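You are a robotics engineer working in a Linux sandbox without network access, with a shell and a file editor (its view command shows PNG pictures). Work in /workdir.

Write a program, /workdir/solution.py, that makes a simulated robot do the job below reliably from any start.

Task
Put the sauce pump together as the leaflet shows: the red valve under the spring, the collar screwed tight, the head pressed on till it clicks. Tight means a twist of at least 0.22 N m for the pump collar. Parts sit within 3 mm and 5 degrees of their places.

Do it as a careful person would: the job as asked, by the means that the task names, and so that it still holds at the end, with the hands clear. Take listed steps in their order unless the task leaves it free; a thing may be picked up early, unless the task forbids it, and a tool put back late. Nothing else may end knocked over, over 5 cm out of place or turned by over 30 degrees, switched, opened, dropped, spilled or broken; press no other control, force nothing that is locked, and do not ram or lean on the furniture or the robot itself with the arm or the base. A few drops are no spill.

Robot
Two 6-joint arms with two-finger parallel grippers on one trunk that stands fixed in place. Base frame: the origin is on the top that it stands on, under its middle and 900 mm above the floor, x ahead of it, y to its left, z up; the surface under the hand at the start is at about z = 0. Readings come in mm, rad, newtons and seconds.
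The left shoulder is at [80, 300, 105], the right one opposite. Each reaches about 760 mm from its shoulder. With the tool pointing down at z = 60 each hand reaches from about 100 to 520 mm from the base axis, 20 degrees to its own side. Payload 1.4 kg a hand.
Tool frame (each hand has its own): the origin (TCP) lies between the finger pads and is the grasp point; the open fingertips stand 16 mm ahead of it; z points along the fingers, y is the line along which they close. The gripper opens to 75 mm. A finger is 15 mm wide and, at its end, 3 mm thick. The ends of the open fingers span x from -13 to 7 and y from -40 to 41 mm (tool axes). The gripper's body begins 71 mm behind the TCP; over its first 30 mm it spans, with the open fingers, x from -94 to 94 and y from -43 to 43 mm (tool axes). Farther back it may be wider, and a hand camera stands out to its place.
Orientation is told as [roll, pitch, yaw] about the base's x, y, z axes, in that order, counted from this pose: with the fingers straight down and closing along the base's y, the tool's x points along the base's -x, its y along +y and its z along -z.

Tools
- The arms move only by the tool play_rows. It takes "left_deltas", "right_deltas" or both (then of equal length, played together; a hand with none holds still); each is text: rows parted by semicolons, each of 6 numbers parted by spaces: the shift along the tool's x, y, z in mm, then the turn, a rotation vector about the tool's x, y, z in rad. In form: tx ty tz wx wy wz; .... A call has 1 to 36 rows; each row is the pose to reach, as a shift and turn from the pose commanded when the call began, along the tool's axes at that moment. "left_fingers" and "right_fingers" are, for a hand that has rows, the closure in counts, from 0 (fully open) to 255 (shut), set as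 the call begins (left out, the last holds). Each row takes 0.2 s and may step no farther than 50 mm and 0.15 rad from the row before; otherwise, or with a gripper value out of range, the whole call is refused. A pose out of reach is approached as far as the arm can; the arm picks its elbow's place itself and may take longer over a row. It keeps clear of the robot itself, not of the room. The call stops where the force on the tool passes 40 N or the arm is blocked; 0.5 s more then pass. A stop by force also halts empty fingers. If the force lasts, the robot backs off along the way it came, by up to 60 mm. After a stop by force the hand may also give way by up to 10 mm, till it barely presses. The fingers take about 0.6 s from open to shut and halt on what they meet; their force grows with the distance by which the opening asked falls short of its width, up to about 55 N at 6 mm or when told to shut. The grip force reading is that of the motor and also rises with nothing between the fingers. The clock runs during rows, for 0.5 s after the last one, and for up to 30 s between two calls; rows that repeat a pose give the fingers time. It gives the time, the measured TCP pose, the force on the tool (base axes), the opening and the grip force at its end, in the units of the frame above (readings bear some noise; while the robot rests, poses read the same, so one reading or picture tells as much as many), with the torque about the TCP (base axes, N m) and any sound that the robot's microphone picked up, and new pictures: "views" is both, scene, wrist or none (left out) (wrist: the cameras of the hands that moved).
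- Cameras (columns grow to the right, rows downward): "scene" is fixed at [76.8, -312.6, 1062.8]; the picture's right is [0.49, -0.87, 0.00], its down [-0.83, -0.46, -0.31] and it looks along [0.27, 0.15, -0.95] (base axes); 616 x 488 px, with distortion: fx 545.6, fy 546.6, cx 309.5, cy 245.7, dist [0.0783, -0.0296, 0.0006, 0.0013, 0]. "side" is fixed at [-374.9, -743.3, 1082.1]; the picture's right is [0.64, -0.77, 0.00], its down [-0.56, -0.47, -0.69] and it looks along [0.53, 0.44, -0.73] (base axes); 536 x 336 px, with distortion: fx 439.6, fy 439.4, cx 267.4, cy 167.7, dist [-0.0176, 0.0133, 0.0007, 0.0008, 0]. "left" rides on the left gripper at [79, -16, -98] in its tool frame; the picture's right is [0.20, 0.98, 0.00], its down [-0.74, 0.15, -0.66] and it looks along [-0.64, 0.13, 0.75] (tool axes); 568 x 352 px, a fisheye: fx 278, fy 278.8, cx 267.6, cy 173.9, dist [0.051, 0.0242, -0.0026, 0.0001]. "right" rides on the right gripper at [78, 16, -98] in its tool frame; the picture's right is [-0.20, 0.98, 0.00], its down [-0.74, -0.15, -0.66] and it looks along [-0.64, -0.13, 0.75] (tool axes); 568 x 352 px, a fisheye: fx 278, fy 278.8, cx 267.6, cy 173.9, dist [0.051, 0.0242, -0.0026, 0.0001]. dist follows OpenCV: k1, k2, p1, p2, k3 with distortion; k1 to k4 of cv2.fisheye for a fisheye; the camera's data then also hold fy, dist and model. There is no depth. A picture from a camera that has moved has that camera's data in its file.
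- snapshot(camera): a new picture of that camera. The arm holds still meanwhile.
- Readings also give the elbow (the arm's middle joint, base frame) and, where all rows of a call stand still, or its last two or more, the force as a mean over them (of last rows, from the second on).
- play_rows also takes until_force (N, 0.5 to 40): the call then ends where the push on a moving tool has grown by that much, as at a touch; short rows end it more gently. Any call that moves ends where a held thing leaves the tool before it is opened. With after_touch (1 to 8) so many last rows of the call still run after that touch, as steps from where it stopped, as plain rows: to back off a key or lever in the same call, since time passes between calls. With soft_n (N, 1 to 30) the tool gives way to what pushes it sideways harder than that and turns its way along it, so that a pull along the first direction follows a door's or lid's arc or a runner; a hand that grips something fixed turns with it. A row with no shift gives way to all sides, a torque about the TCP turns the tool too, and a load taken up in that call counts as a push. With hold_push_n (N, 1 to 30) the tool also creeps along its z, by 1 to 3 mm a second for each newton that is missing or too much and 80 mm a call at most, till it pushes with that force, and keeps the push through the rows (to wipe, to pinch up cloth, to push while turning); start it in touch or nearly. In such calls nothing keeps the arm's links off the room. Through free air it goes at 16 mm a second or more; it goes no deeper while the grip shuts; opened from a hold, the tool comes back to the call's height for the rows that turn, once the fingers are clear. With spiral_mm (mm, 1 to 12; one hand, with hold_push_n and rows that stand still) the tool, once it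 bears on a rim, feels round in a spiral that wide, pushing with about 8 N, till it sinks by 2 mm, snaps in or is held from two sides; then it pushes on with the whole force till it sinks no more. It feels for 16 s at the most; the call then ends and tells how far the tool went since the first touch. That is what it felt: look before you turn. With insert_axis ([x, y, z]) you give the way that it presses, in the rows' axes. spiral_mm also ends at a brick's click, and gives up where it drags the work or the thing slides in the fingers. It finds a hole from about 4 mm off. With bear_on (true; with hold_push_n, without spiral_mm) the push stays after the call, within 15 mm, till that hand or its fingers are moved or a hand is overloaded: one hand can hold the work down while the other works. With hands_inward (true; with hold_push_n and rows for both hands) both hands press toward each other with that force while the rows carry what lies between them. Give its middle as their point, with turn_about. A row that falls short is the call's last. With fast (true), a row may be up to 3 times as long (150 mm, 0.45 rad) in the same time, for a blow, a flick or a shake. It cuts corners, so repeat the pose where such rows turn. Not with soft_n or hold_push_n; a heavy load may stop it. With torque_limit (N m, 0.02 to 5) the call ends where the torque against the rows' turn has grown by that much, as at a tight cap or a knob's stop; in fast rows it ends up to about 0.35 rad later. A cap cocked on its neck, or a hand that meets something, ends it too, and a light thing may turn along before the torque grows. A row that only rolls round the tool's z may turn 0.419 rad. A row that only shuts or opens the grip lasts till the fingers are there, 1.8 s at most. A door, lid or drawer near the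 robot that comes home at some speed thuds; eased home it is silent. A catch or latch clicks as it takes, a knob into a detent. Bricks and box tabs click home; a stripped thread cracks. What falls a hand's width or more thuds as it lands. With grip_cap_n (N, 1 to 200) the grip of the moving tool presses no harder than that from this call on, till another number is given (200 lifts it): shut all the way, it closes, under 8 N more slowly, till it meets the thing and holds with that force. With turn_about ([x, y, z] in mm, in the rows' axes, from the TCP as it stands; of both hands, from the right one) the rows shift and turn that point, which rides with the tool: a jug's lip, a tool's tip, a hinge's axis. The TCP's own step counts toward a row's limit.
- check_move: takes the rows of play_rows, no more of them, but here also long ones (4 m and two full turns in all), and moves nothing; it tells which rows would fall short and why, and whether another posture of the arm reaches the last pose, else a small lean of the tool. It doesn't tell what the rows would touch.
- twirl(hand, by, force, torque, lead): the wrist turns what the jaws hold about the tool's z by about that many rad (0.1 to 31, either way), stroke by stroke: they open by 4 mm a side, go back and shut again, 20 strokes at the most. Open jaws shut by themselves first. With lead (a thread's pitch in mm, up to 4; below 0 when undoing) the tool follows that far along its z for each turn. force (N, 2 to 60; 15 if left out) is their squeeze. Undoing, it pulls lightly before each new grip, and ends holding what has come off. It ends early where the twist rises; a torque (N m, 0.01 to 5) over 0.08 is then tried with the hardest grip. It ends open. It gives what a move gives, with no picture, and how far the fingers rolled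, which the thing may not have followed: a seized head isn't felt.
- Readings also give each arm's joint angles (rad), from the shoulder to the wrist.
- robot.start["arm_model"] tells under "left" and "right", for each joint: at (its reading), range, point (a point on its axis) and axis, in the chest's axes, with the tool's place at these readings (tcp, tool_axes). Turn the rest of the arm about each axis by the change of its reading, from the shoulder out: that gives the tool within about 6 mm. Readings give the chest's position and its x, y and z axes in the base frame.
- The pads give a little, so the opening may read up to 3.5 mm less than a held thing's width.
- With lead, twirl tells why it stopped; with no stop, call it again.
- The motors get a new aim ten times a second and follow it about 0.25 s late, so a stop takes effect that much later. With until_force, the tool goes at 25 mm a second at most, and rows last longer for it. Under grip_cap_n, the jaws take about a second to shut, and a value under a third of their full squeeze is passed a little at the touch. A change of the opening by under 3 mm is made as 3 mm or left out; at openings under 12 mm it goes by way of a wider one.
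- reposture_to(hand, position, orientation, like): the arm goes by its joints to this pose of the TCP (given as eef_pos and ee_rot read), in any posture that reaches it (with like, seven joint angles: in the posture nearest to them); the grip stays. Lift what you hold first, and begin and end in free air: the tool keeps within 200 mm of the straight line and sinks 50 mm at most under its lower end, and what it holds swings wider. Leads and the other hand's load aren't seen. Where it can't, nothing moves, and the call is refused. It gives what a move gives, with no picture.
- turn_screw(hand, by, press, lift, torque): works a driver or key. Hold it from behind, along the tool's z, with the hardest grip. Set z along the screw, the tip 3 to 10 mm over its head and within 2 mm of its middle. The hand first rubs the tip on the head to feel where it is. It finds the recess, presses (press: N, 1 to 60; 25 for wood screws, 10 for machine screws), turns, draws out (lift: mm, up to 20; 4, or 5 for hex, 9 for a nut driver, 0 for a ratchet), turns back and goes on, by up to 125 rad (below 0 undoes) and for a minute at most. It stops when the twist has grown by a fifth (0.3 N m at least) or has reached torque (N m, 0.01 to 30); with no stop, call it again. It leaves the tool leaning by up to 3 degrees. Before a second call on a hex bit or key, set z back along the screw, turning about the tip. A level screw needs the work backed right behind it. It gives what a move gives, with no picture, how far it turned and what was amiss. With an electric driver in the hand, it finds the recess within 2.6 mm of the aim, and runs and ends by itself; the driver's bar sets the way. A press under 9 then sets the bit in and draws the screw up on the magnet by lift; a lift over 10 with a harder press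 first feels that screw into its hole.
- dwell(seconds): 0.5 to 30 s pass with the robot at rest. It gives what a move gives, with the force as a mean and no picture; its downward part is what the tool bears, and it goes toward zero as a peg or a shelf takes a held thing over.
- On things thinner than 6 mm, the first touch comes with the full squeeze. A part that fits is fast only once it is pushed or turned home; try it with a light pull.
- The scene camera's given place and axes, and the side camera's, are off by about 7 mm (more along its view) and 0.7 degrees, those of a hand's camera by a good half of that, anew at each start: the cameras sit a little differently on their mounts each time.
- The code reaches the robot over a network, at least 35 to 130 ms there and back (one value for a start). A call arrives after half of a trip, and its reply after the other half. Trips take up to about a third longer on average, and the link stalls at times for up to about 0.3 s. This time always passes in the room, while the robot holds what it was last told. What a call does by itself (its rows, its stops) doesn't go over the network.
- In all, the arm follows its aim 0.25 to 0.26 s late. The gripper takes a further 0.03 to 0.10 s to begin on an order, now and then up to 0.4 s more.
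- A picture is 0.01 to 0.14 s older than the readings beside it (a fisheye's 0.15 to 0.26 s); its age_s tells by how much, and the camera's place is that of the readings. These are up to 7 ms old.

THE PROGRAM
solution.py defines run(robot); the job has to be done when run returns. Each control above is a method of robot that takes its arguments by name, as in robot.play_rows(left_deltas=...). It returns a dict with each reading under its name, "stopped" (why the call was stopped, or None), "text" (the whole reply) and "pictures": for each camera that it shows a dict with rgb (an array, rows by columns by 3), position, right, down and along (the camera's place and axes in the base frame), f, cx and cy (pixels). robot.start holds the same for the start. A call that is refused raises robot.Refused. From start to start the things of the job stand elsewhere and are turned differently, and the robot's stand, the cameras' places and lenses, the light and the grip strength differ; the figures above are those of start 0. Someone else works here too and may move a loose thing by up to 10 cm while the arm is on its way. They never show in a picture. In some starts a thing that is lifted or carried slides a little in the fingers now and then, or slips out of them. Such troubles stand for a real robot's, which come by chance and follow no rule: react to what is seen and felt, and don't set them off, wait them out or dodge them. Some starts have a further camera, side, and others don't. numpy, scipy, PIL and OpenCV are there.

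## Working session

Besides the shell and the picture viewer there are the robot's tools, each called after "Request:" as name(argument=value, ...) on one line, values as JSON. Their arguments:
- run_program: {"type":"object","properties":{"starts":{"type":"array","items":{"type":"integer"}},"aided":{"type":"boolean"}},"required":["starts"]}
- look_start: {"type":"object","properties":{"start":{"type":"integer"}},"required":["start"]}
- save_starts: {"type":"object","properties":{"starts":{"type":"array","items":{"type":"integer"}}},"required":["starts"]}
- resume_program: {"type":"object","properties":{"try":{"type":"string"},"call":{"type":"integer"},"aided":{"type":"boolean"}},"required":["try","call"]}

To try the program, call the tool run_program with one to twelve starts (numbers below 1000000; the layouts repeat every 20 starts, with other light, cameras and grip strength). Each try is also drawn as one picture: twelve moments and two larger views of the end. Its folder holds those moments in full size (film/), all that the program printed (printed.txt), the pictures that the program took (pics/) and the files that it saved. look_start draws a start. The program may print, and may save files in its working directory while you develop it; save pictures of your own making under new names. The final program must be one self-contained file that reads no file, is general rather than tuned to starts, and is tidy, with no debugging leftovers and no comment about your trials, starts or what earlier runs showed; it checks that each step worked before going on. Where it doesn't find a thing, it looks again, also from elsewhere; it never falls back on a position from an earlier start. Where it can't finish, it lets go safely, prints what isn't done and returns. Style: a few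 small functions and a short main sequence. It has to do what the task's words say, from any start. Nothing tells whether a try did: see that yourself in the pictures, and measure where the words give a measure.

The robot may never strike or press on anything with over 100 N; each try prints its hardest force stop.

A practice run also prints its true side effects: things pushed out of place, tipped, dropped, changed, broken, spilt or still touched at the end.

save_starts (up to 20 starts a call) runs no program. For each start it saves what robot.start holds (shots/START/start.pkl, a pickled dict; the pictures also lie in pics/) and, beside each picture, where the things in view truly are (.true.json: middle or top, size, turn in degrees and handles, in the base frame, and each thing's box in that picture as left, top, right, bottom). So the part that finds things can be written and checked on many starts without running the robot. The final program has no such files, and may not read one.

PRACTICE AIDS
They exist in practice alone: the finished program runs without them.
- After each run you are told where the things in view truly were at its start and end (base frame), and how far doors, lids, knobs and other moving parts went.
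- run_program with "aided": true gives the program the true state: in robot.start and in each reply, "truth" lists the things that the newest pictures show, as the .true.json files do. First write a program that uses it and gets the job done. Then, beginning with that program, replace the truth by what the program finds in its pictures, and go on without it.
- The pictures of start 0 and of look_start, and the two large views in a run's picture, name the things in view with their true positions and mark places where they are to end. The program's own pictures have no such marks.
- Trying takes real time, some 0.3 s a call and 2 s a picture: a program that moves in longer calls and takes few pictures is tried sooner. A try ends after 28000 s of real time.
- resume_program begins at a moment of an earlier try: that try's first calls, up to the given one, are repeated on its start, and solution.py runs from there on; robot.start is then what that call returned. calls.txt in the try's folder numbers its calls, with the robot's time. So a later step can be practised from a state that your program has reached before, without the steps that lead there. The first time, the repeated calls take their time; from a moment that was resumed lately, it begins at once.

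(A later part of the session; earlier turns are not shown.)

Request:
run_program(starts=[106,118,119,107,101,102,100,103,104,105,113,112], aided=true)

```text
start 106: the program did not end by itself; ended at 247 s after 92 calls; force stops 0; side effects: none; picture: runs/039_start106/film.png
truly, at the start (base frame, mm): sauce crock middle [395.0, -165.0, 62.0], turned 13.0 degrees; crock lid middle [288.0, -9.0, 25.0], turned 91.0 degrees; pump barrel middle [386.0, -1.0, 60.0], turned -67.0 degrees; foot valve middle [451.0, -43.0, 20.0], turned 90.0 degrees; return spring middle [243.0, -307.0, 35.0], turned 166.0 degrees; pump plunger middle [410.0, -295.0, 60.0], turned -90.0 degrees; portion ring middle [457.0, -352.0, 18.0], turned -88.0 degrees; portion ring middle [235.0, -369.0, 18.0], turned 18.0 degrees; pump collar middle [300.0, -355.0, 25.0], turned 33.0 degrees; pump head middle [305.0, -457.0, 24.0], turned 10.0 degrees; cup of grounds middle [370.0, 330.0, 33.0], turned -90.0 degrees; roasted bean jar middle [410.0, 200.0, 50.0], turned -90.0 degrees; pump drying board middle [335.0, -170.0, 14.0], turned -90.0 degrees; probe thermometer middle [249.0, 293.0, 9.0], turned -100.0 degrees; print key middle [593.0, -310.0, 79.0], slid to -0.0 (shut 0.0, open 3.0); label printer middle [610.0, -270.0, 51.0], turned -90.0 degrees
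truly, at the end (base frame, mm): sauce crock middle [395.0, -165.0, 62.0], turned 13.0 degrees; crock lid middle [395.0, -165.0, 119.0], turned 13.0 degrees; pump barrel middle [386.0, -1.0, 60.0], turned -67.0 degrees; foot valve middle [451.0, -43.0, 20.0], turned 90.0 degrees; return spring middle [243.0, -307.0, 35.0], turned 166.0 degrees; pump plunger middle [410.0, -295.0, 60.0], turned -90.0 degrees; portion ring middle [457.0, -352.0, 18.0], turned -88.0 degrees; portion ring middle [235.0, -369.0, 18.0], turned 18.0 degrees; pump collar middle [300.0, -355.0, 25.0], turned 33.0 degrees; pump head middle [305.0, -457.0, 24.0], turned 10.0 degrees; pump drying board middle [335.0, -170.0, 14.0], turned -90.0 degrees; sauce pump leaflet middle [615.0, 28.0, 133.0], turned -92.0 degrees; print key middle [593.0, -310.0, 79.0], slid to -0.0 (shut 0.0, open 3.0); roasted bean jar middle [410.0, 200.0, 50.0], turned -90.0 degrees; label printer middle [610.0, -270.0, 51.0], turned -90.0 degrees; label printer cover middle [661.0, -270.0, 91.0], turned to -0.0 degrees (shut 0.0, open 95.0)
truly, parts that move: print key slides from 0 (shut) to 3 (open) mm: -0 at the start, -0 to -0 on the way, -0 at the end; label printer cover turns from 0 (shut) to 95 (open) degrees: -0 at the start, -0 to -0 on the way, -0 at the end; grinder crank turns from 0 (shut) to 360 (open) degrees: -0 at the start, -0 to -0 on the way, -0 at the end

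start 118: the program ran to its end; ended at 1171 s after 346 calls; force stops 1, the hardest at 45 N; side effects: none; picture: runs/039_start118/film.png
truly, at the start (base frame, mm): sauce crock middle [255.0, 120.0, 62.0], turned 24.0 degrees; crock lid middle [279.0, 394.0, 25.0], turned 12.0 degrees; pump barrel middle [446.0, 143.0, 60.0], turned -99.0 degrees; foot valve middle [453.0, 94.0, 20.0], turned 148.0 degrees; return spring middle [343.0, -84.0, 35.0], turned -62.0 degrees; pump plunger middle [412.0, -1.0, 60.0], turned -89.0 degrees; portion ring middle [447.0, -182.0, 18.0], turned 33.0 degrees; portion ring middle [306.0, -147.0, 18.0], turned 45.0 degrees; pump collar middle [373.0, 204.0, 25.0], turned 14.0 degrees; pump head middle [262.0, -96.0, 24.0], turned -93.0 degrees; sample pouch middle [320.0, -380.0, 6.0]; pump drying board middle [335.0, 123.0, 14.0], turned -89.0 degrees; roasted bean jar middle [410.0, 500.0, 50.0], turned -90.0 degrees; sauce pump leaflet middle [619.0, 347.0, 133.0], turned -88.0 degrees; sealer jaw middle [640.0, -301.0, 160.0], turned to -24.0 degrees (shut -24.0, open 0.0); sample pouch middle [320.0, -495.0, 6.0]
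truly, at the end (base frame, mm): sauce crock middle [278.0, 120.0, 62.0], turned 43.0 degrees; crock lid middle [467.0, 66.0, 40.0], turned 0.0 degrees; pump barrel middle [486.0, 65.0, 56.0], turned -79.0 degrees; foot valve middle [453.0, 94.0, 20.0], turned 148.0 degrees; return spring middle [343.0, -84.0, 35.0], turned -62.0 degrees; pump plunger middle [411.0, -1.0, 60.0], turned -89.0 degrees; portion ring middle [447.0, -182.0, 18.0], turned 33.0 degrees; portion ring middle [306.0, -147.0, 18.0], turned 45.0 degrees; pump collar middle [372.0, 205.0, 25.0], turned 14.0 degrees; pump head middle [261.0, -96.0, 24.0], turned -93.0 degrees; sauce pump leaflet middle [619.0, 347.0, 133.0], turned -88.0 degrees; roasted bean jar middle [410.0, 500.0, 50.0], turned -90.0 degrees; pump drying board middle [335.0, 123.0, 14.0], turned -89.0 degrees; cup of grounds middle [370.0, 630.0, 33.0], turned -90.0 degrees; sample pouch middle [320.0, -495.0, 6.0]; sample pouch middle [320.0, -380.0, 6.0]
truly, parts that move: sealer jaw turns from -24 (shut) to 0 (open) degrees: -24 at the start, -24 to -24 on the way, -24 at the end; print key slides from 0 (shut) to 3 (open) mm: -0 at the start, -0 to -0 on the way, -0 at the end; label printer cover turns from 0 (shut) to 95 (open) degrees: -0 at the start, -0 to -0 on the way, -0 at the end; sealer timer dial turns from 0 (shut) to 100 (open) degrees: 0 at the start, 0 to 0 on the way, 0 at the end; grinder crank turns from 0 (shut) to 360 (open) degrees: -0 at the start, -0 to -0 on the way, -0 at the end
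Looking again, as play_rows was refused: row 1 steps farther than a row can; nothing moved.
Looking again, as the left arm was stopped on its way: stopped in row 20 (left hand): the force on the tool passed its limit at 45 N (the readings are from after the stop); the commanded pose is now the measured one.
Looking again, as the barrel slipped out of the fingers.
Looking again, as the barrel is nowhere to be seen.
Looking again, as the barrel is nowhere to be seen.
OOPS ['File "solution 7 run', 'g_work 313 mount'] KeyboardInterrupt: too many troubles

start 119: the program did not end by itself; ended at 158 s after 54 calls; force stops 0; side effects: none; picture: runs/039_start119/film.png
truly, at the start (base frame, mm): sauce crock middle [261.0, 34.0, 62.0], turned 159.0 degrees; crock lid middle [227.0, 350.0, 25.0], turned 97.0 degrees; pump barrel middle [408.0, -53.0, 60.0], turned 53.0 degrees; foot valve middle [346.0, 413.0, 20.0], turned 134.0 degrees; return spring middle [472.0, -138.0, 35.0], turned 82.0 degrees; pump plunger middle [426.0, 1.0, 60.0], turned -91.0 degrees; portion ring middle [449.0, 122.0, 18.0], turned -78.0 degrees; portion ring middle [461.0, 50.0, 18.0], turned 28.0 degrees; pump collar middle [329.0, 236.0, 25.0], turned 94.0 degrees; pump head middle [287.0, -92.0, 24.0], turned 74.0 degrees; sample pouch middle [320.0, -380.0, 6.0]; pump drying board middle [353.0, 127.0, 14.0], turned -91.0 degrees; roasted bean jar middle [410.0, 500.0, 50.0], turned -90.0 degrees; sauce pump leaflet middle [637.0, 325.0, 133.0], turned -91.0 degrees; sealer jaw middle [640.0, -301.0, 160.0], turned to -24.0 degrees (shut -24.0, open 0.0); sample pouch middle [320.0, -495.0, 6.0]
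truly, at the end (base frame, mm): sauce crock middle [261.0, 34.0, 62.0], turned 159.0 degrees; crock lid middle [227.0, 350.0, 25.0], turned 97.0 degrees; pump barrel middle [408.0, -53.0, 60.0], turned 53.0 degrees; foot valve middle [346.0, 413.0, 20.0], turned 134.0 degrees; return spring middle [472.0, -138.0, 35.0], turned 82.0 degrees; pump plunger middle [426.0, 1.0, 60.0], turned -91.0 degrees; portion ring middle [449.0, 122.0, 18.0], turned -78.0 degrees; portion ring middle [461.0, 50.0, 18.0], turned 28.0 degrees; pump collar middle [329.0, 236.0, 25.0], turned 94.0 degrees; pump head middle [287.0, -92.0, 24.0], turned 74.0 degrees; roasted bean jar middle [410.0, 500.0, 50.0], turned -90.0 degrees; pump drying board middle [353.0, 127.0, 14.0], turned -91.0 degrees; probe thermometer middle [249.0, 593.0, 9.0], turned -100.0 degrees; cup of grounds middle [370.0, 630.0, 33.0], turned -90.0 degrees; sample pouch middle [320.0, -495.0, 6.0]; sample pouch middle [320.0, -380.0, 6.0]
truly, parts that move: sealer jaw turns from -24 (shut) to 0 (open) degrees: -24 at the start, -24 to -24 on the way, -24 at the end; sealer timer dial turns from 0 (shut) to 100 (open) degrees: 0 at the start, 0 to 0 on the way, 0 at the end; print key slides from 0 (shut) to 3 (open) mm: -0 at the start, -0 to -0 on the way, -0 at the end; label printer cover turns from 0 (shut) to 95 (open) degrees: -0 at the start, -0 to -0 on the way, -0 at the end

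start 107: the program ran to its end; ended at 2146 s after 744 calls; force stops 1, the hardest at 46 N; side effects: none; picture: runs/039_start107/film.png
truly, at the start (base frame, mm): sauce crock middle [323.0, 20.0, 62.0], turned -90.0 degrees; crock lid middle [251.0, 263.0, 25.0], turned 145.0 degrees; pump barrel middle [463.0, 196.0, 60.0], turned -16.0 degrees; foot valve middle [334.0, 129.0, 20.0], turned -157.0 degrees; return spring middle [473.0, -107.0, 35.0], turned -180.0 degrees; pump plunger middle [423.0, -105.0, 60.0], turned -90.0 degrees; portion ring middle [426.0, 66.0, 18.0], turned 39.0 degrees; portion ring middle [336.0, -233.0, 18.0], turned 171.0 degrees; pump collar middle [209.0, -90.0, 22.0], turned 98.0 degrees; pump head middle [254.0, -199.0, 24.0], turned -95.0 degrees; roasted bean jar middle [410.0, 400.0, 50.0], turned -90.0 degrees; sauce pump leaflet middle [610.0, 231.0, 133.0], turned -90.0 degrees; sample pouch middle [320.0, -480.0, 6.0]; cup of grounds middle [370.0, 530.0, 33.0], turned -90.0 degrees; sealer jaw middle [640.0, -401.0, 160.0], turned to -24.0 degrees (shut -24.0, open 0.0); print key middle [593.0, -110.0, 79.0], slid to -0.0 (shut 0.0, open 3.0)
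truly, at the end (base frame, mm): sauce crock middle [325.0, 19.0, 62.0], turned -90.0 degrees; crock lid middle [361.0, -18.0, 125.0], turned 164.0 degrees; pump barrel middle [361.0, -17.0, 101.0], turned 12.0 degrees; foot valve middle [359.0, -17.0, 67.0], turned -38.0 degrees; return spring middle [361.0, -18.0, 98.0], turned -90.0 degrees; pump plunger middle [365.0, -20.0, 169.0], turned -101.0 degrees; portion ring middle [427.0, 66.0, 18.0], turned 39.0 degrees; portion ring middle [336.0, -233.0, 18.0], turned 171.0 degrees; pump collar middle [208.0, -90.0, 22.0], turned 99.0 degrees; pump head middle [254.0, -199.0, 24.0], turned -95.0 degrees; pump drying board middle [349.0, 20.0, 14.0], turned -90.0 degrees; probe thermometer middle [249.0, 493.0, 9.0], turned -100.0 degrees; teal t-shirt middle [98.0, 784.0, 32.0], its own corners (two of the hem, then the upper outer ends) [[19.0, 779.0, 1.0], [91.0, 789.0, 1.0], [148.0, 686.0, 1.0], [43.0, 861.0, 1.0]], the middle of its top edge [182.0, 762.0, 5.0], 20% lying open; print key middle [593.0, -110.0, 79.0], slid to -0.0 (shut 0.0, open 3.0); bench brush middle [250.0, 720.0, 7.0], turned -82.0 degrees; label printer middle [610.0, -70.0, 51.0], turned -90.0 degrees
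truly, parts that move: sealer jaw turns from -24 (shut) to 0 (open) degrees: -24 at the start, -24 to -24 on the way, -24 at the end; print key slides from 0 (shut) to 3 (open) mm: -0 at the start, -0 to -0 on the way, -0 at the end; sealer timer dial turns from 0 (shut) to 100 (open) degrees: 0 at the start, 0 to 0 on the way, 0 at the end; label printer cover turns from 0 (shut) to 95 (open) degrees: -0 at the start, -0 to -0 on the way, -0 at the end
Looking again, as play_rows was refused: row 1 steps farther than a row can; nothing moved.
Looking again, as play_rows was refused: row 1 steps farther than a row can; nothing moved.
Looking again, as play_rows was refused: row 1 steps farther than a row can; nothing moved.
Looking again, as the plunger is nowhere to be seen.
Looking again, as the plunger is nowhere to be seen.
OOPS ['File "solution 7 run', 'g_work 313 mount'] KeyboardInterrupt: too many troubles

start 101: the program ran to its end; ended at 1965 s after 852 calls; force stops 0; side effects: none; picture: runs/039_start101/film.png
truly, at the start (base frame, mm): sauce crock middle [310.0, -70.0, 62.0], turned -90.0 degrees; crock lid middle [277.0, 113.0, 25.0], turned -86.0 degrees; pump barrel middle [453.0, 190.0, 60.0], turned 104.0 degrees; foot valve middle [323.0, 203.0, 20.0], turned 2.0 degrees; return spring middle [409.0, -47.0, 35.0], turned 174.0 degrees; pump plunger middle [410.0, -195.0, 60.0], turned -90.0 degrees; portion ring middle [213.0, -163.0, 18.0], turned 48.0 degrees; portion ring middle [327.0, -393.0, 12.0], turned -178.0 degrees; pump collar middle [295.0, -227.0, 25.0], turned 14.0 degrees; pump head middle [445.0, -368.0, 24.0], turned 44.0 degrees; roasted bean jar middle [410.0, 300.0, 50.0], turned -90.0 degrees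; cup of grounds middle [370.0, 430.0, 33.0], turned -90.0 degrees; print key middle [593.0, -210.0, 79.0], slid to -0.0 (shut 0.0, open 3.0); probe thermometer middle [249.0, 393.0, 9.0], turned -100.0 degrees; sauce pump leaflet middle [603.0, 157.0, 133.0], turned -87.0 degrees; pump drying board middle [335.0, -70.0, 14.0], turned -90.0 degrees
truly, at the end (base frame, mm): sauce crock middle [266.0, -82.0, 62.0], turned -133.0 degrees; crock lid middle [252.0, -97.0, 123.0], turned -133.0 degrees; pump barrel middle [251.0, -98.0, 98.0], turned 14.0 degrees; foot valve middle [250.0, -100.0, 64.0], turned -68.0 degrees; return spring middle [252.0, -98.0, 95.0], turned -155.0 degrees; pump plunger middle [253.0, -94.0, 166.0], turned -147.0 degrees; portion ring middle [214.0, -162.0, 18.0], turned 48.0 degrees; portion ring middle [327.0, -393.0, 12.0], turned -178.0 degrees; pump collar middle [252.0, -96.0, 137.0], turned -100.0 degrees; pump head middle [445.0, -368.0, 24.0], turned 44.0 degrees; pump drying board middle [336.0, -69.0, 14.0], turned -90.0 degrees; teal t-shirt middle [98.0, 684.0, 32.0], its own corners (two of the hem, then the upper outer ends) [[19.0, 679.0, 1.0], [91.0, 689.0, 1.0], [148.0, 586.0, 1.0], [43.0, 761.0, 1.0]], the middle of its top edge [182.0, 662.0, 5.0], 20% lying open; bench brush middle [250.0, 620.0, 7.0], turned -82.0 degrees; print key middle [593.0, -210.0, 79.0], slid to -0.0 (shut 0.0, open 3.0); probe thermometer middle [249.0, 393.0, 9.0], turned -100.0 degrees; label printer middle [610.0, -170.0, 51.0], turned -90.0 degrees
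truly, parts that move: print key slides from 0 (shut) to 3 (open) mm: -0 at the start, -0 to -0 on the way, -0 at the end; label printer cover turns from 0 (shut) to 95 (open) degrees: -0 at the start, -0 to -0 on the way, -0 at the end; sealer jaw turns from -24 (shut) to 0 (open) degrees: -24 at the start, -24 to -24 on the way, -24 at the end; grinder crank turns from 0 (shut) to 360 (open) degrees: -0 at the start, -0 to -0 on the way, -0 at the end
Looking again, as play_rows was refused: row 1 steps farther than a row can; nothing moved.
Looking again, as play_rows was refused: row 1 steps farther than a row can; nothing moved.
Looking again, as play_rows was refused: row 1 steps farther than a row can; nothing moved.
Looking again, as the pump is not where it was.
Looking again, as the pump is not where it was.
OOPS ['File "solution 7 run', 'g_work 313 mount'] KeyboardInterrupt: too many troubles

start 102: the program did not end by itself; ended at 1110 s after 279 calls; force stops 0; side effects: none; picture: runs/039_start102/film.png
truly, at the start (base frame, mm): sauce crock middle [236.0, 4.0, 62.0], turned -17.0 degrees; crock lid middle [217.0, 285.0, 25.0], turned -119.0 degrees; pump barrel middle [343.0, 290.0, 60.0], turned 28.0 degrees; foot valve middle [413.0, 249.0, 20.0], turned 77.0 degrees; return spring middle [433.0, -102.0, 35.0], turned -26.0 degrees; pump plunger middle [387.0, -110.0, 60.0], turned -90.0 degrees; portion ring middle [344.0, -66.0, 18.0], turned 148.0 degrees; portion ring middle [456.0, 117.0, 12.0], turned -89.0 degrees; pump collar middle [223.0, -131.0, 25.0], turned 99.0 degrees; pump head middle [415.0, -4.0, 24.0], turned -142.0 degrees; roasted bean jar middle [410.0, 400.0, 50.0], turned -90.0 degrees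; sauce pump leaflet middle [605.0, 282.0, 133.0], turned -87.0 degrees; sample pouch middle [320.0, -480.0, 6.0]; cup of grounds middle [370.0, 530.0, 33.0], turned -90.0 degrees; sealer jaw middle [640.0, -401.0, 160.0], turned to -24.0 degrees (shut -24.0, open 0.0); print key middle [593.0, -110.0, 79.0], slid to -0.0 (shut 0.0, open 3.0)
truly, at the end (base frame, mm): sauce crock middle [236.0, 4.0, 62.0], turned -17.0 degrees; crock lid middle [235.0, 4.0, 119.0], turned 163.0 degrees; pump barrel middle [343.0, 289.0, 60.0], turned 28.0 degrees; foot valve middle [413.0, 249.0, 20.0], turned 77.0 degrees; return spring middle [433.0, -102.0, 35.0], turned -26.0 degrees; pump plunger middle [387.0, -110.0, 60.0], turned -90.0 degrees; portion ring middle [344.0, -66.0, 18.0], turned 148.0 degrees; portion ring middle [456.0, 117.0, 12.0], turned -89.0 degrees; pump collar middle [223.0, -131.0, 25.0], turned 99.0 degrees; pump head middle [415.0, -4.0, 24.0], turned -142.0 degrees; pump drying board middle [313.0, 16.0, 14.0], turned -90.0 degrees; print key middle [593.0, -110.0, 79.0], slid to -0.0 (shut 0.0, open 3.0); sample pouch middle [320.0, -480.0, 6.0]; label printer middle [610.0, -70.0, 51.0], turned -90.0 degrees
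truly, parts that move: sealer jaw turns from -24 (shut) to 0 (open) degrees: -24 at the start, -24 to -24 on the way, -24 at the end; print key slides from 0 (shut) to 3 (open) mm: -0 at the start, -0 to -0 on the way, -0 at the end; sealer timer dial turns from 0 (shut) to 100 (open) degrees: 0 at the start, 0 to 0 on the way, 0 at the end; label printer cover turns from 0 (shut) to 95 (open) degrees: -0 at the start, -0 to -0 on the way, -0 at the end; grinder crank turns from 0 (shut) to 360 (open) degrees: -0 at the start, -0 to -0 on the way, -0 at the end

start 100: the program did not end by itself; ended at 142 s after 56 calls; force stops 0; side effects: none; picture: runs/039_start100/film.png
truly, at the start (base frame, mm): sauce crock middle [231.0, -177.0, 62.0], turned 142.0 degrees; crock lid middle [196.0, 52.0, 25.0], turned -110.0 degrees; pump barrel middle [390.0, -32.0, 60.0], turned -131.0 degrees; foot valve middle [451.0, 67.0, 8.0], turned -56.0 degrees; return spring middle [399.0, -411.0, 35.0], turned 125.0 degrees; pump plunger middle [360.0, -295.0, 60.0], turned -90.0 degrees; portion ring middle [378.0, -461.0, 18.0], turned -32.0 degrees; portion ring middle [328.0, -412.0, 18.0], turned -130.0 degrees; pump collar middle [408.0, -189.0, 25.0], turned 128.0 degrees; pump head middle [181.0, -395.0, 24.0], turned -146.0 degrees; cup of grounds middle [320.0, 330.0, 33.0], turned -90.0 degrees; roasted bean jar middle [360.0, 200.0, 50.0], turned -90.0 degrees; print key middle [543.0, -310.0, 79.0], slid to -0.0 (shut 0.0, open 3.0); label printer middle [560.0, -270.0, 51.0], turned -90.0 degrees; pump drying board middle [285.0, -170.0, 14.0], turned -90.0 degrees; label printer cover middle [611.0, -270.0, 91.0], turned to -0.0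 degrees (shut 0.0, open 95.0)
truly, at the end (base frame, mm): sauce crock middle [231.0, -177.0, 62.0], turned 142.0 degrees; crock lid middle [196.0, 52.0, 25.0], turned -110.0 degrees; pump barrel middle [390.0, -32.0, 60.0], turned -131.0 degrees; foot valve middle [451.0, 67.0, 8.0], turned -56.0 degrees; return spring middle [399.0, -411.0, 35.0], turned 125.0 degrees; pump plunger middle [360.0, -295.0, 60.0], turned -90.0 degrees; portion ring middle [378.0, -461.0, 18.0], turned -32.0 degrees; portion ring middle [328.0, -412.0, 18.0], turned -130.0 degrees; pump collar middle [408.0, -189.0, 25.0], turned 128.0 degrees; pump head middle [181.0, -395.0, 24.0], turned -146.0 degrees; pump drying board middle [285.0, -170.0, 14.0], turned -90.0 degrees; teal t-shirt middle [48.0, 584.0, 32.0], its own corners (two of the hem, then the upper outer ends) [[-31.0, 579.0, 1.0], [41.0, 589.0, 1.0], [98.0, 486.0, 1.0], [-7.0, 661.0, 1.0]], the middle of its top edge [132.0, 562.0, 5.0], 20% lying open; bench brush middle [200.0, 520.0, 7.0], turned -82.0 degrees; probe thermometer middle [199.0, 293.0, 9.0], turned -100.0 degrees; print key middle [543.0, -310.0, 79.0], slid to -0.0 (shut 0.0, open 3.0); new lot bean jar middle [370.0, 580.0, 50.0], turned -90.0 degrees
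truly, parts that move: print key slides from 0 (shut) to 3 (open) mm: -0 at the start, -0 to -0 on the way, -0 at the end; label printer cover turns from 0 (shut) to 95 (open) degrees: -0 at the start, -0 to -0 on the way, -0 at the end; grinder crank turns from 0 (shut) to 360 (open) degrees: -0 at the start, -0 to -0 on the way, -0 at the end

start 103: the program did not end by itself; ended at 318 s after 89 calls; force stops 0; side effects: none; picture: runs/039_start103/film.png
truly, at the start (base frame, mm): sauce crock middle [343.0, -122.0, 62.0], turned -19.0 degrees; crock lid middle [272.0, 42.0, 25.0], turned -8.0 degrees; pump barrel middle [311.0, 169.0, 60.0], turned 29.0 degrees; foot valve middle [432.0, 126.0, 20.0], turned -26.0 degrees; return spring middle [490.0, -329.0, 9.0], turned -91.0 degrees; pump plunger middle [410.0, -245.0, 60.0], turned -90.0 degrees; portion ring middle [214.0, -335.0, 18.0], turned -76.0 degrees; portion ring middle [436.0, -412.0, 18.0], turned 86.0 degrees; pump collar middle [210.0, -222.0, 25.0], turned -177.0 degrees; pump head middle [300.0, -365.0, 24.0], turned -92.0 degrees; roasted bean jar middle [410.0, 250.0, 50.0], turned -90.0 degrees; cup of grounds middle [370.0, 380.0, 33.0], turned -90.0 degrees; print key middle [593.0, -260.0, 79.0], slid to -0.0 (shut 0.0, open 3.0); probe thermometer middle [249.0, 343.0, 9.0], turned -100.0 degrees; pump drying board middle [335.0, -120.0, 14.0], turned -90.0 degrees; label printer middle [610.0, -220.0, 51.0], turned -90.0 degrees
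truly, at the end (base frame, mm): sauce crock middle [343.0, -122.0, 62.0], turned -19.0 degrees; crock lid middle [343.0, -122.0, 119.0], turned -19.0 degrees; pump barrel middle [311.0, 169.0, 60.0], turned 29.0 degrees; foot valve middle [432.0, 126.0, 20.0], turned -26.0 degrees; return spring middle [490.0, -329.0, 9.0], turned -91.0 degrees; pump plunger middle [410.0, -245.0, 60.0], turned -90.0 degrees; portion ring middle [214.0, -335.0, 18.0], turned -76.0 degrees; portion ring middle [436.0, -412.0, 18.0], turned 86.0 degrees; pump collar middle [210.0, -222.0, 25.0], turned -177.0 degrees; pump head middle [300.0, -365.0, 24.0], turned -92.0 degrees; pump drying board middle [335.0, -120.0, 14.0], turned -90.0 degrees; print key middle [593.0, -260.0, 79.0], slid to -0.0 (shut 0.0, open 3.0); roasted bean jar middle [410.0, 250.0, 50.0], turned -90.0 degrees; label printer middle [610.0, -220.0, 51.0], turned -90.0 degrees; label printer cover middle [661.0, -220.0, 91.0], turned to -0.0 degrees (shut 0.0, open 95.0); sauce pump leaflet middle [652.0, 91.0, 133.0], turned -94.0 degrees
truly, parts that move: print key slides from 0 (shut) to 3 (open) mm: -0 at the start, -0 to -0 on the way, -0 at the end; label printer cover turns from 0 (shut) to 95 (open) degrees: -0 at the start, -0 to -0 on the way, -0 at the end; grinder crank turns from 0 (shut) to 360 (open) degrees: -0 at the start, -0 to -0 on the way, -0 at the end

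start 104: the program did not end by itself; ended at 235 s after 64 calls; force stops 0; side effects: none; picture: runs/039_start104/film.png
truly, at the start (base frame, mm): sauce crock middle [274.0, -208.0, 62.0], turned -117.0 degrees; crock lid middle [236.0, 59.0, 25.0], turned 16.0 degrees; pump barrel middle [499.0, 118.0, 33.0], turned -104.0 degrees; foot valve middle [345.0, -25.0, 20.0], turned 112.0 degrees; return spring middle [432.0, -296.0, 35.0], turned 152.0 degrees; pump plunger middle [405.0, -256.0, 60.0], turned -89.0 degrees; portion ring middle [394.0, -433.0, 18.0], turned 128.0 degrees; portion ring middle [418.0, -217.0, 18.0], turned -79.0 degrees; pump collar middle [424.0, -71.0, 25.0], turned 60.0 degrees; pump head middle [283.0, -368.0, 24.0], turned -173.0 degrees; roasted bean jar middle [410.0, 250.0, 50.0], turned -90.0 degrees; cup of grounds middle [370.0, 380.0, 33.0], turned -90.0 degrees; print key middle [593.0, -260.0, 79.0], slid to -0.0 (shut 0.0, open 3.0); probe thermometer middle [249.0, 343.0, 9.0], turned -100.0 degrees; pump drying board middle [328.0, -132.0, 14.0], turned -89.0 degrees; label printer middle [610.0, -220.0, 51.0], turned -90.0 degrees
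truly, at the end (base frame, mm): sauce crock middle [274.0, -208.0, 62.0], turned -117.0 degrees; crock lid middle [236.0, 59.0, 25.0], turned 16.0 degrees; pump barrel middle [499.0, 118.0, 33.0], turned -104.0 degrees; foot valve middle [345.0, -25.0, 20.0], turned 112.0 degrees; return spring middle [432.0, -296.0, 35.0], turned 152.0 degrees; pump plunger middle [405.0, -256.0, 60.0], turned -89.0 degrees; portion ring middle [394.0, -433.0, 18.0], turned 128.0 degrees; portion ring middle [418.0, -217.0, 18.0], turned -79.0 degrees; pump collar middle [424.0, -71.0, 25.0], turned 60.0 degrees; pump head middle [283.0, -368.0, 24.0], turned -173.0 degrees; teal t-shirt middle [98.0, 634.0, 32.0], its own corners (two of the hem, then the upper outer ends) [[19.0, 629.0, 1.0], [91.0, 639.0, 1.0], [148.0, 536.0, 1.0], [43.0, 711.0, 1.0]], the middle of its top edge [182.0, 612.0, 5.0], 20% lying open; pump drying board middle [328.0, -132.0, 14.0], turned -89.0 degrees; sauce pump leaflet middle [628.0, 138.0, 133.0], turned -95.0 degrees; roasted bean jar middle [410.0, 250.0, 50.0], turned -90.0 degrees; bench brush middle [250.0, 570.0, 7.0], turned -82.0 degrees; print key middle [593.0, -260.0, 79.0], slid to -0.0 (shut 0.0, open 3.0)
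truly, parts that move: print key slides from 0 (shut) to 3 (open) mm: -0 at the start, -0 to -0 on the way, -0 at the end; label printer cover turns from 0 (shut) to 95 (open) degrees: -0 at the start, -0 to -0 on the way, -0 at the end; grinder crank turns from 0 (shut) to 360 (open) degrees: -0 at the start, -0 to -0 on the way, -0 at the end

start 105: the program ran to its end; ended at 2893 s after 1196 calls; force stops 0; side effects: none; picture: runs/039_start105/film.png
truly, at the start (base frame, mm): sauce crock middle [351.0, -259.0, 62.0], turned 98.0 degrees; crock lid middle [260.0, -6.0, 25.0], turned 177.0 degrees; pump barrel middle [421.0, 13.0, 60.0], turned 70.0 degrees; foot valve middle [404.0, -157.0, 20.0], turned 112.0 degrees; return spring middle [387.0, -417.0, 35.0], turned 109.0 degrees; pump plunger middle [406.0, -350.0, 60.0], turned -92.0 degrees; portion ring middle [202.0, -389.0, 18.0], turned -78.0 degrees; portion ring middle [407.0, -522.0, 18.0], turned 159.0 degrees; pump collar middle [229.0, -332.0, 25.0], turned -103.0 degrees; pump head middle [469.0, -348.0, 22.0], turned -24.0 degrees; roasted bean jar middle [410.0, 150.0, 50.0], turned -90.0 degrees; cup of grounds middle [370.0, 280.0, 33.0], turned -90.0 degrees; probe thermometer middle [249.0, 243.0, 9.0], turned -100.0 degrees; sample pouch middle [320.0, -730.0, 6.0]; grinder crank middle [570.0, 451.0, 159.0], turned to -0.0 degrees (shut 0.0, open 360.0); bench brush middle [250.0, 470.0, 7.0], turned -82.0 degrees
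truly, at the end (base frame, mm): sauce crock middle [342.0, -260.0, 62.0], turned 79.0 degrees; crock lid middle [501.0, -160.0, 52.0], turned 71.0 degrees; pump barrel middle [500.0, -180.0, 67.0], turned -123.0 degrees; foot valve middle [500.0, -208.0, 87.0], turned 110.0 degrees; return spring middle [500.0, -183.0, 68.0], turned 157.0 degrees; pump plunger middle [501.0, -124.0, 28.0], turned 13.0 degrees; portion ring middle [204.0, -389.0, 18.0], turned -78.0 degrees; portion ring middle [409.0, -522.0, 18.0], turned 159.0 degrees; pump collar middle [501.0, -149.0, 44.0], turned -18.0 degrees; pump head middle [472.0, -348.0, 21.0], turned -23.0 degrees; roasted bean jar middle [410.0, 150.0, 50.0], turned -90.0 degrees; teal t-shirt middle [98.0, 534.0, 32.0], its own corners (two of the hem, then the upper outer ends) [[19.0, 529.0, 1.0], [91.0, 539.0, 1.0], [148.0, 436.0, 1.0], [43.0, 611.0, 1.0]], the middle of its top edge [182.0, 512.0, 5.0], 20% lying open; cup of grounds middle [370.0, 280.0, 33.0], turned -90.0 degrees; probe thermometer middle [249.0, 243.0, 9.0], turned -100.0 degrees; pump drying board middle [336.0, -223.0, 14.0], turned -92.0 degrees; sauce pump leaflet middle [649.0, 0.0, 133.0], turned -92.0 degrees
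truly, parts that move: grinder crank turns from 0 (shut) to 360 (open) degrees: -0 at the start, -0 to -0 on the way, -0 at the end; print key slides from 0 (shut) to 3 (open) mm: -0 at the start, -0 to -0 on the way, -0 at the end; label printer cover turns from 0 (shut) to 95 (open) degrees: -0 at the start, -0 to -0 on the way, -0 at the end; sealer jaw turns from -24 (shut) to 0 (open) degrees: -24 at the start, -24 to -24 on the way, -24 at the end; sealer timer dial turns from 0 (shut) to 100 (open) degrees: 0 at the start, 0 to 0 on the way, 0 at the end
Looking again, as play_rows was refused: row 1 steps farther than a row can; nothing moved.
Looking again, as the collar is nowhere to be seen.
Looking again, as play_rows was refused: row 1 steps farther than a row can; nothing moved.
Looking again, as the collar is nowhere to be seen.
Looking again, as the collar is nowhere to be seen.
OOPS ['File "solution 7 run', 'g_work 313 mount'] KeyboardInterrupt: too many troubles

start 113: the program ran to its end; ended at 1037 s after 317 calls; force stops 0; side effects: none; picture: runs/039_start113/film.png
truly, at the start (base frame, mm): sauce crock middle [307.0, 19.0, 62.0], turned -90.0 degrees; crock lid middle [193.0, 233.0, 24.0], turned -95.0 degrees; pump barrel middle [327.0, 193.0, 60.0], turned 126.0 degrees; foot valve middle [396.0, 188.0, 20.0], turned 20.0 degrees; return spring middle [444.0, 46.0, 35.0], turned 96.0 degrees; pump plunger middle [408.0, -105.0, 60.0], turned -90.0 degrees; portion ring middle [212.0, -191.0, 18.0], turned 4.0 degrees; portion ring middle [481.0, 88.0, 12.0], turned 95.0 degrees; pump collar middle [227.0, -97.0, 25.0], turned 165.0 degrees; pump head middle [398.0, -294.0, 24.0], turned -56.0 degrees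; roasted bean jar middle [410.0, 400.0, 50.0], turned -90.0 degrees; sample pouch middle [320.0, -480.0, 6.0]; cup of grounds middle [370.0, 530.0, 33.0], turned -90.0 degrees; sauce pump leaflet middle [649.0, 227.0, 133.0], turned -89.0 degrees; sealer jaw middle [640.0, -401.0, 160.0], turned to -24.0 degrees (shut -24.0, open 0.0); print key middle [593.0, -110.0, 79.0], slid to -0.0 (shut 0.0, open 3.0)
truly, at the end (base frame, mm): sauce crock middle [332.0, -130.0, 68.0], turned -66.0 degrees; crock lid middle [356.0, -182.0, 69.0], turned -156.0 degrees; pump barrel middle [346.0, -159.0, 68.0], turned -160.0 degrees; foot valve middle [396.0, 188.0, 20.0], turned 20.0 degrees; return spring middle [444.0, 46.0, 35.0], turned 96.0 degrees; pump plunger middle [421.0, -139.0, 23.0], turned -168.0 degrees; portion ring middle [212.0, -191.0, 18.0], turned 4.0 degrees; portion ring middle [481.0, 88.0, 12.0], turned 95.0 degrees; pump collar middle [227.0, -97.0, 25.0], turned 165.0 degrees; pump head middle [398.0, -294.0, 24.0], turned -56.0 degrees; pump drying board middle [332.0, 19.0, 14.0], turned -90.0 degrees; probe thermometer middle [249.0, 493.0, 9.0], turned -100.0 degrees; teal t-shirt middle [98.0, 784.0, 32.0], its own corners (two of the hem, then the upper outer ends) [[19.0, 779.0, 1.0], [91.0, 789.0, 1.0], [148.0, 686.0, 1.0], [43.0, 861.0, 1.0]], the middle of its top edge [182.0, 762.0, 5.0], 20% lying open; print key middle [593.0, -110.0, 79.0], slid to -0.0 (shut 0.0, open 3.0); bench brush middle [250.0, 720.0, 7.0], turned -82.0 degrees; cup of grounds middle [370.0, 530.0, 33.0], turned -90.0 degrees
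truly, parts that move: sealer jaw turns from -24 (shut) to 0 (open) degrees: -24 at the start, -24 to -24 on the way, -24 at the end; print key slides from 0 (shut) to 3 (open) mm: -0 at the start, -0 to -0 on the way, -0 at the end; sealer timer dial turns from 0 (shut) to 100 (open) degrees: 0 at the start, 0 to 0 on the way, 0 at the end; label printer cover turns from 0 (shut) to 95 (open) degrees: -0 at the start, -0 to -0 on the way, -0 at the end
Looking again, as play_rows was refused: row 1 steps farther than a row can; nothing moved.
Looking again, as the barrel is nowhere to be seen.
Looking again, as the pump is not where it was.
Looking again, as the pump is not where it was.
Looking again, as the pump is not where it was.
OOPS ['File "solution 7 run', 'g_work 313 mount'] KeyboardInterrupt: too many troubles

start 112: the program ran to its end; ended at 202 s after 75 calls; force stops 0; side effects: pump lid is still touched; picture: runs/039_start112/film.png
truly, at the start (base frame, mm): sauce crock middle [191.0, -205.0, 60.0], turned 85.0 degrees; crock lid middle [275.0, 108.0, 25.0], turned -22.0 degrees; pump barrel middle [321.0, -33.0, 60.0], turned 81.0 degrees; foot valve middle [496.0, 134.0, 8.0], turned -56.0 degrees; return spring middle [500.0, -31.0, 9.0], turned -96.0 degrees; pump plunger middle [410.0, -195.0, 60.0], turned -90.0 degrees; portion ring middle [302.0, -232.0, 18.0], turned 13.0 degrees; portion ring middle [313.0, -284.0, 18.0], turned 144.0 degrees; pump collar middle [353.0, -96.0, 25.0], turned 11.0 degrees; pump head middle [444.0, -321.0, 24.0], turned 34.0 degrees; roasted bean jar middle [410.0, 300.0, 50.0], turned -90.0 degrees; cup of grounds middle [370.0, 430.0, 33.0], turned -90.0 degrees; print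 key middle [593.0, -210.0, 79.0], slid to -0.0 (shut 0.0, open 3.0); probe thermometer middle [249.0, 393.0, 9.0], turned -100.0 degrees; sauce pump leaflet middle [636.0, 173.0, 133.0], turned -83.0 degrees; pump drying board middle [335.0, -70.0, 14.0], turned -90.0 degrees
truly, at the end (base frame, mm): sauce crock middle [191.0, -205.0, 60.0], turned 85.0 degrees; crock lid middle [178.0, -198.0, 140.0], turned -93.0 degrees; pump barrel middle [321.0, -33.0, 60.0], turned 81.0 degrees; foot valve middle [496.0, 134.0, 8.0], turned -56.0 degrees; return spring middle [500.0, -31.0, 9.0], turned -96.0 degrees; pump plunger middle [410.0, -195.0, 60.0], turned -90.0 degrees; portion ring middle [302.0, -232.0, 18.0], turned 13.0 degrees; portion ring middle [313.0, -284.0, 18.0], turned 144.0 degrees; pump collar middle [353.0, -96.0, 25.0], turned 11.0 degrees; pump head middle [444.0, -321.0, 24.0], turned 34.0 degrees; pump drying board middle [335.0, -70.0, 14.0], turned -90.0 degrees; sample pouch middle [320.0, -580.0, 6.0]; sample pouch middle [320.0, -695.0, 6.0]; print key middle [593.0, -210.0, 79.0], slid to -0.0 (shut 0.0, open 3.0)
truly, parts that move: print key slides from 0 (shut) to 3 (open) mm: -0 at the start, -0 to -0 on the way, -0 at the end; label printer cover turns from 0 (shut) to 95 (open) degrees: -0 at the start, -0 to -0 on the way, -0 at the end; grinder crank turns from 0 (shut) to 360 (open) degrees: -0 at the start, -0 to -0 on the way, -0 at the end; sealer jaw turns from -24 (shut) to 0 (open) degrees: -24 at the start, -24 to -24 on the way, -24 at the end
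Looking again, as the other hand cannot watch the pump.
Looking again, as a place is out of the left arm's reach.
Looking again, as a place is out of the left arm's reach.
Looking again, as a place is out of the left arm's reach.
Looking again, as a place is out of the left arm's reach.
OOPS ['File "solution 7 run', 'g_work 313 mount'] KeyboardInterrupt: too many troubles
```

```bash
cd /workdir; for s in 106 119 100 103 104 102; do echo == $s; tail -3 runs/039_start$s/log.txt | cut -c1-200; tail -3 runs/039_start$s/printed.txt | cut -c1-300; tail -1 runs/039_start$s/calls.txt | cut -c1-150; done; free -g; grep -h -B4 -A1 "row 1 steps" runs/039_start{113,118,107}/log.txt | cut -c1-200 | head -40
```

```text
== 106
  92   INSPECT 0.47 0.47 [ 0.3  2.3 93.9] t0.4 y-0.1 TRUE [ 0.  0. 94.] t0 dy0
  92 MOUNT barrel cpu 147
  92  BRING
92 246.9 s snapshot
== 119
  52 MOUNT lid cpu 46
  52  BRING
  52   plan lid True left score 13.61 lean 25 h 23 end t0 [226. 349.  29.] t0 y97 err [-0.6 -1.   3.5] T t0 y97
54 157.7 s snapshot
== 100
  56 label [ 231. -176.   65.] t0 y142 err [-0.2  0.9  2.6] T t0 y142
  56 MOUNT lid cpu 133
  56  BRING
56 142.4 s snapshot
== 103
  89   INSPECT 0.46 0.46 [-1.5  0.5 91.6] t0.4 y179.7 TRUE [ 0.  0. 94.] t0 dy0
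  89 MOUNT barrel cpu 121
  89  BRING
89 317.5 s snapshot
== 104
  64 label [ 275. -209.   64.] t0 y-117 err [ 0.7 -1.1  2. ] T t0 y-117
  64 MOUNT lid cpu 139
  64  BRING
64 234.7 s snapshot
== 102
 279   INSPECT 0.54 0.54 [ 0.3  0.8 94.9] t0.6 y89.9 TRUE [-1.  0. 94.] t0 dy0
 279 MOUNT barrel cpu 318
 279  BRING
279 1109.8 s snapshot
               total        used        free      shared  buff/cache   available
Mem:               3           0           2           0           0           3
Swap:              0           0           0
 127     lower f7 left -1.0 maxF 3 [ 0.6 -2.1  2.6] off [-0.4  0.1]
 127     lower f13 left -1.0 maxF 3 [ 0.6 -2.1  2.6] off [0. 0.]
 129     sight lid 0.42 0.45/0.36 at [  1.7  -0.6 -16.6] t0.5  dp [-0.8 -0.6 -1.6] dt [0. 0. 0.] TRUE [ -1.   1. 106.] t1 dy-173 
 129    ENTER True
 153     TROUBLE play_rows was refused: row 1 steps farther than a row can; nothing moved
 153  FREE_HANDS
--
 146     lower f7 left 0.9 maxF 4 [-0.4 -0.1  0.3] off [ 0.8 -0.5]
 150     lower f13 left -0.5 maxF 3 [-1.1 -1.8  1.4] off [-0.4 -1. ]
 152     sight lid 0.42 0.50/0.27 at [ -2.9   1.1 -14.6] t2.5  dp [ 0.4  4.7 -0.1] dt [0. 0. 0.] TRUE [  0.   0. 106.] t0 dy-39 
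 152    ENTER True
 175     TROUBLE play_rows was refused: row 1 steps farther than a row can; nothing moved
 175  FREE_HANDS
--
 158     lower f7 left -1.1 maxF 7 [ 0.5 -2.7  0.8] off [ 0.3 -0.1]
 158     lower f13 left -1.1 maxF 1 [ 0.5 -2.7  0.8] off [0. 0.]
 160     sight lid 0.42 0.46/0.37 at [  0.7  -1.2 -15.9] t0.3  dp [-0.2 -0.3 -0.9] dt [0. 0. 0.] TRUE [  0.   1. 106.] t2 dy30 
 160    ENTER True
 185     TROUBLE play_rows was refused: row 1 steps farther than a row can; nothing moved
 185  FREE_HANDS
--
 315    sight barrel 0.29 0.20/0.30 at [-6.5  4.8  9.9] t0.7  dp [ 1.1 -1.3  0.4] dt [-5.7  3.7  4.3] TRUE [ -1.  -4. 143.] t4 dy-73 
 321    sight barrel 0.32 0.17/0.26 at [ 2.6 -3.5 14.5] t0.7  dp [-1.1  0.6  1.1] dt [ 1.6 -2.9 -0.1] TRUE [ -7.   2. 148.] t3 dy-73 
 325    sight barrel 0.33 0.20/0.27 at [ 4.4 -2.7 15. ] t2.8  dp [-0.9  0.7  0.9] dt [ 4.  -2.3 -1.1] TRUE [ -5.  -1. 146.] t3 dy-74 
 335    sight barrel 0.33 0.00/0.29 at [ 0.3  4.4 13.4] t1.8  dp [-1.1 -1.7 -0.2] dt [-0.7  2.9 -0.3] TRUE [ -1.  -5. 144.] t5 dy-73 
 355       TROUBLE play_rows was refused: row 1 steps farther than a row can; nothing moved
 355  FREE_HANDS
--
 496    sight barrel 0.35 0.30/0.24 at [ 0.5 -0.5 17.8] t0.5  dp [ 0.4 -0.7 -0.3] dt [ 1.  -0.9 -0.1] TRUE [ -1.  -1. 146.] t1 dy-76 
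 511     lower f30 left -0.5 maxF 15 [-0.5  0.8 -2.6] off [-0.1  2.3]
 513     sight barrel 0.25 0.27/0.18 at [ -0.9  -2.2 -10.8] t2.4  dp [ 0.2  1.6 -0.3] dt [0. 0. 0.] TRUE [  0.  -1. 118.] t2 dy-75 
 513    ENTER True
 531     TROUBLE play_rows was refused: row 1 steps farther than a row can; nothing moved
 531  FREE_HANDS
```

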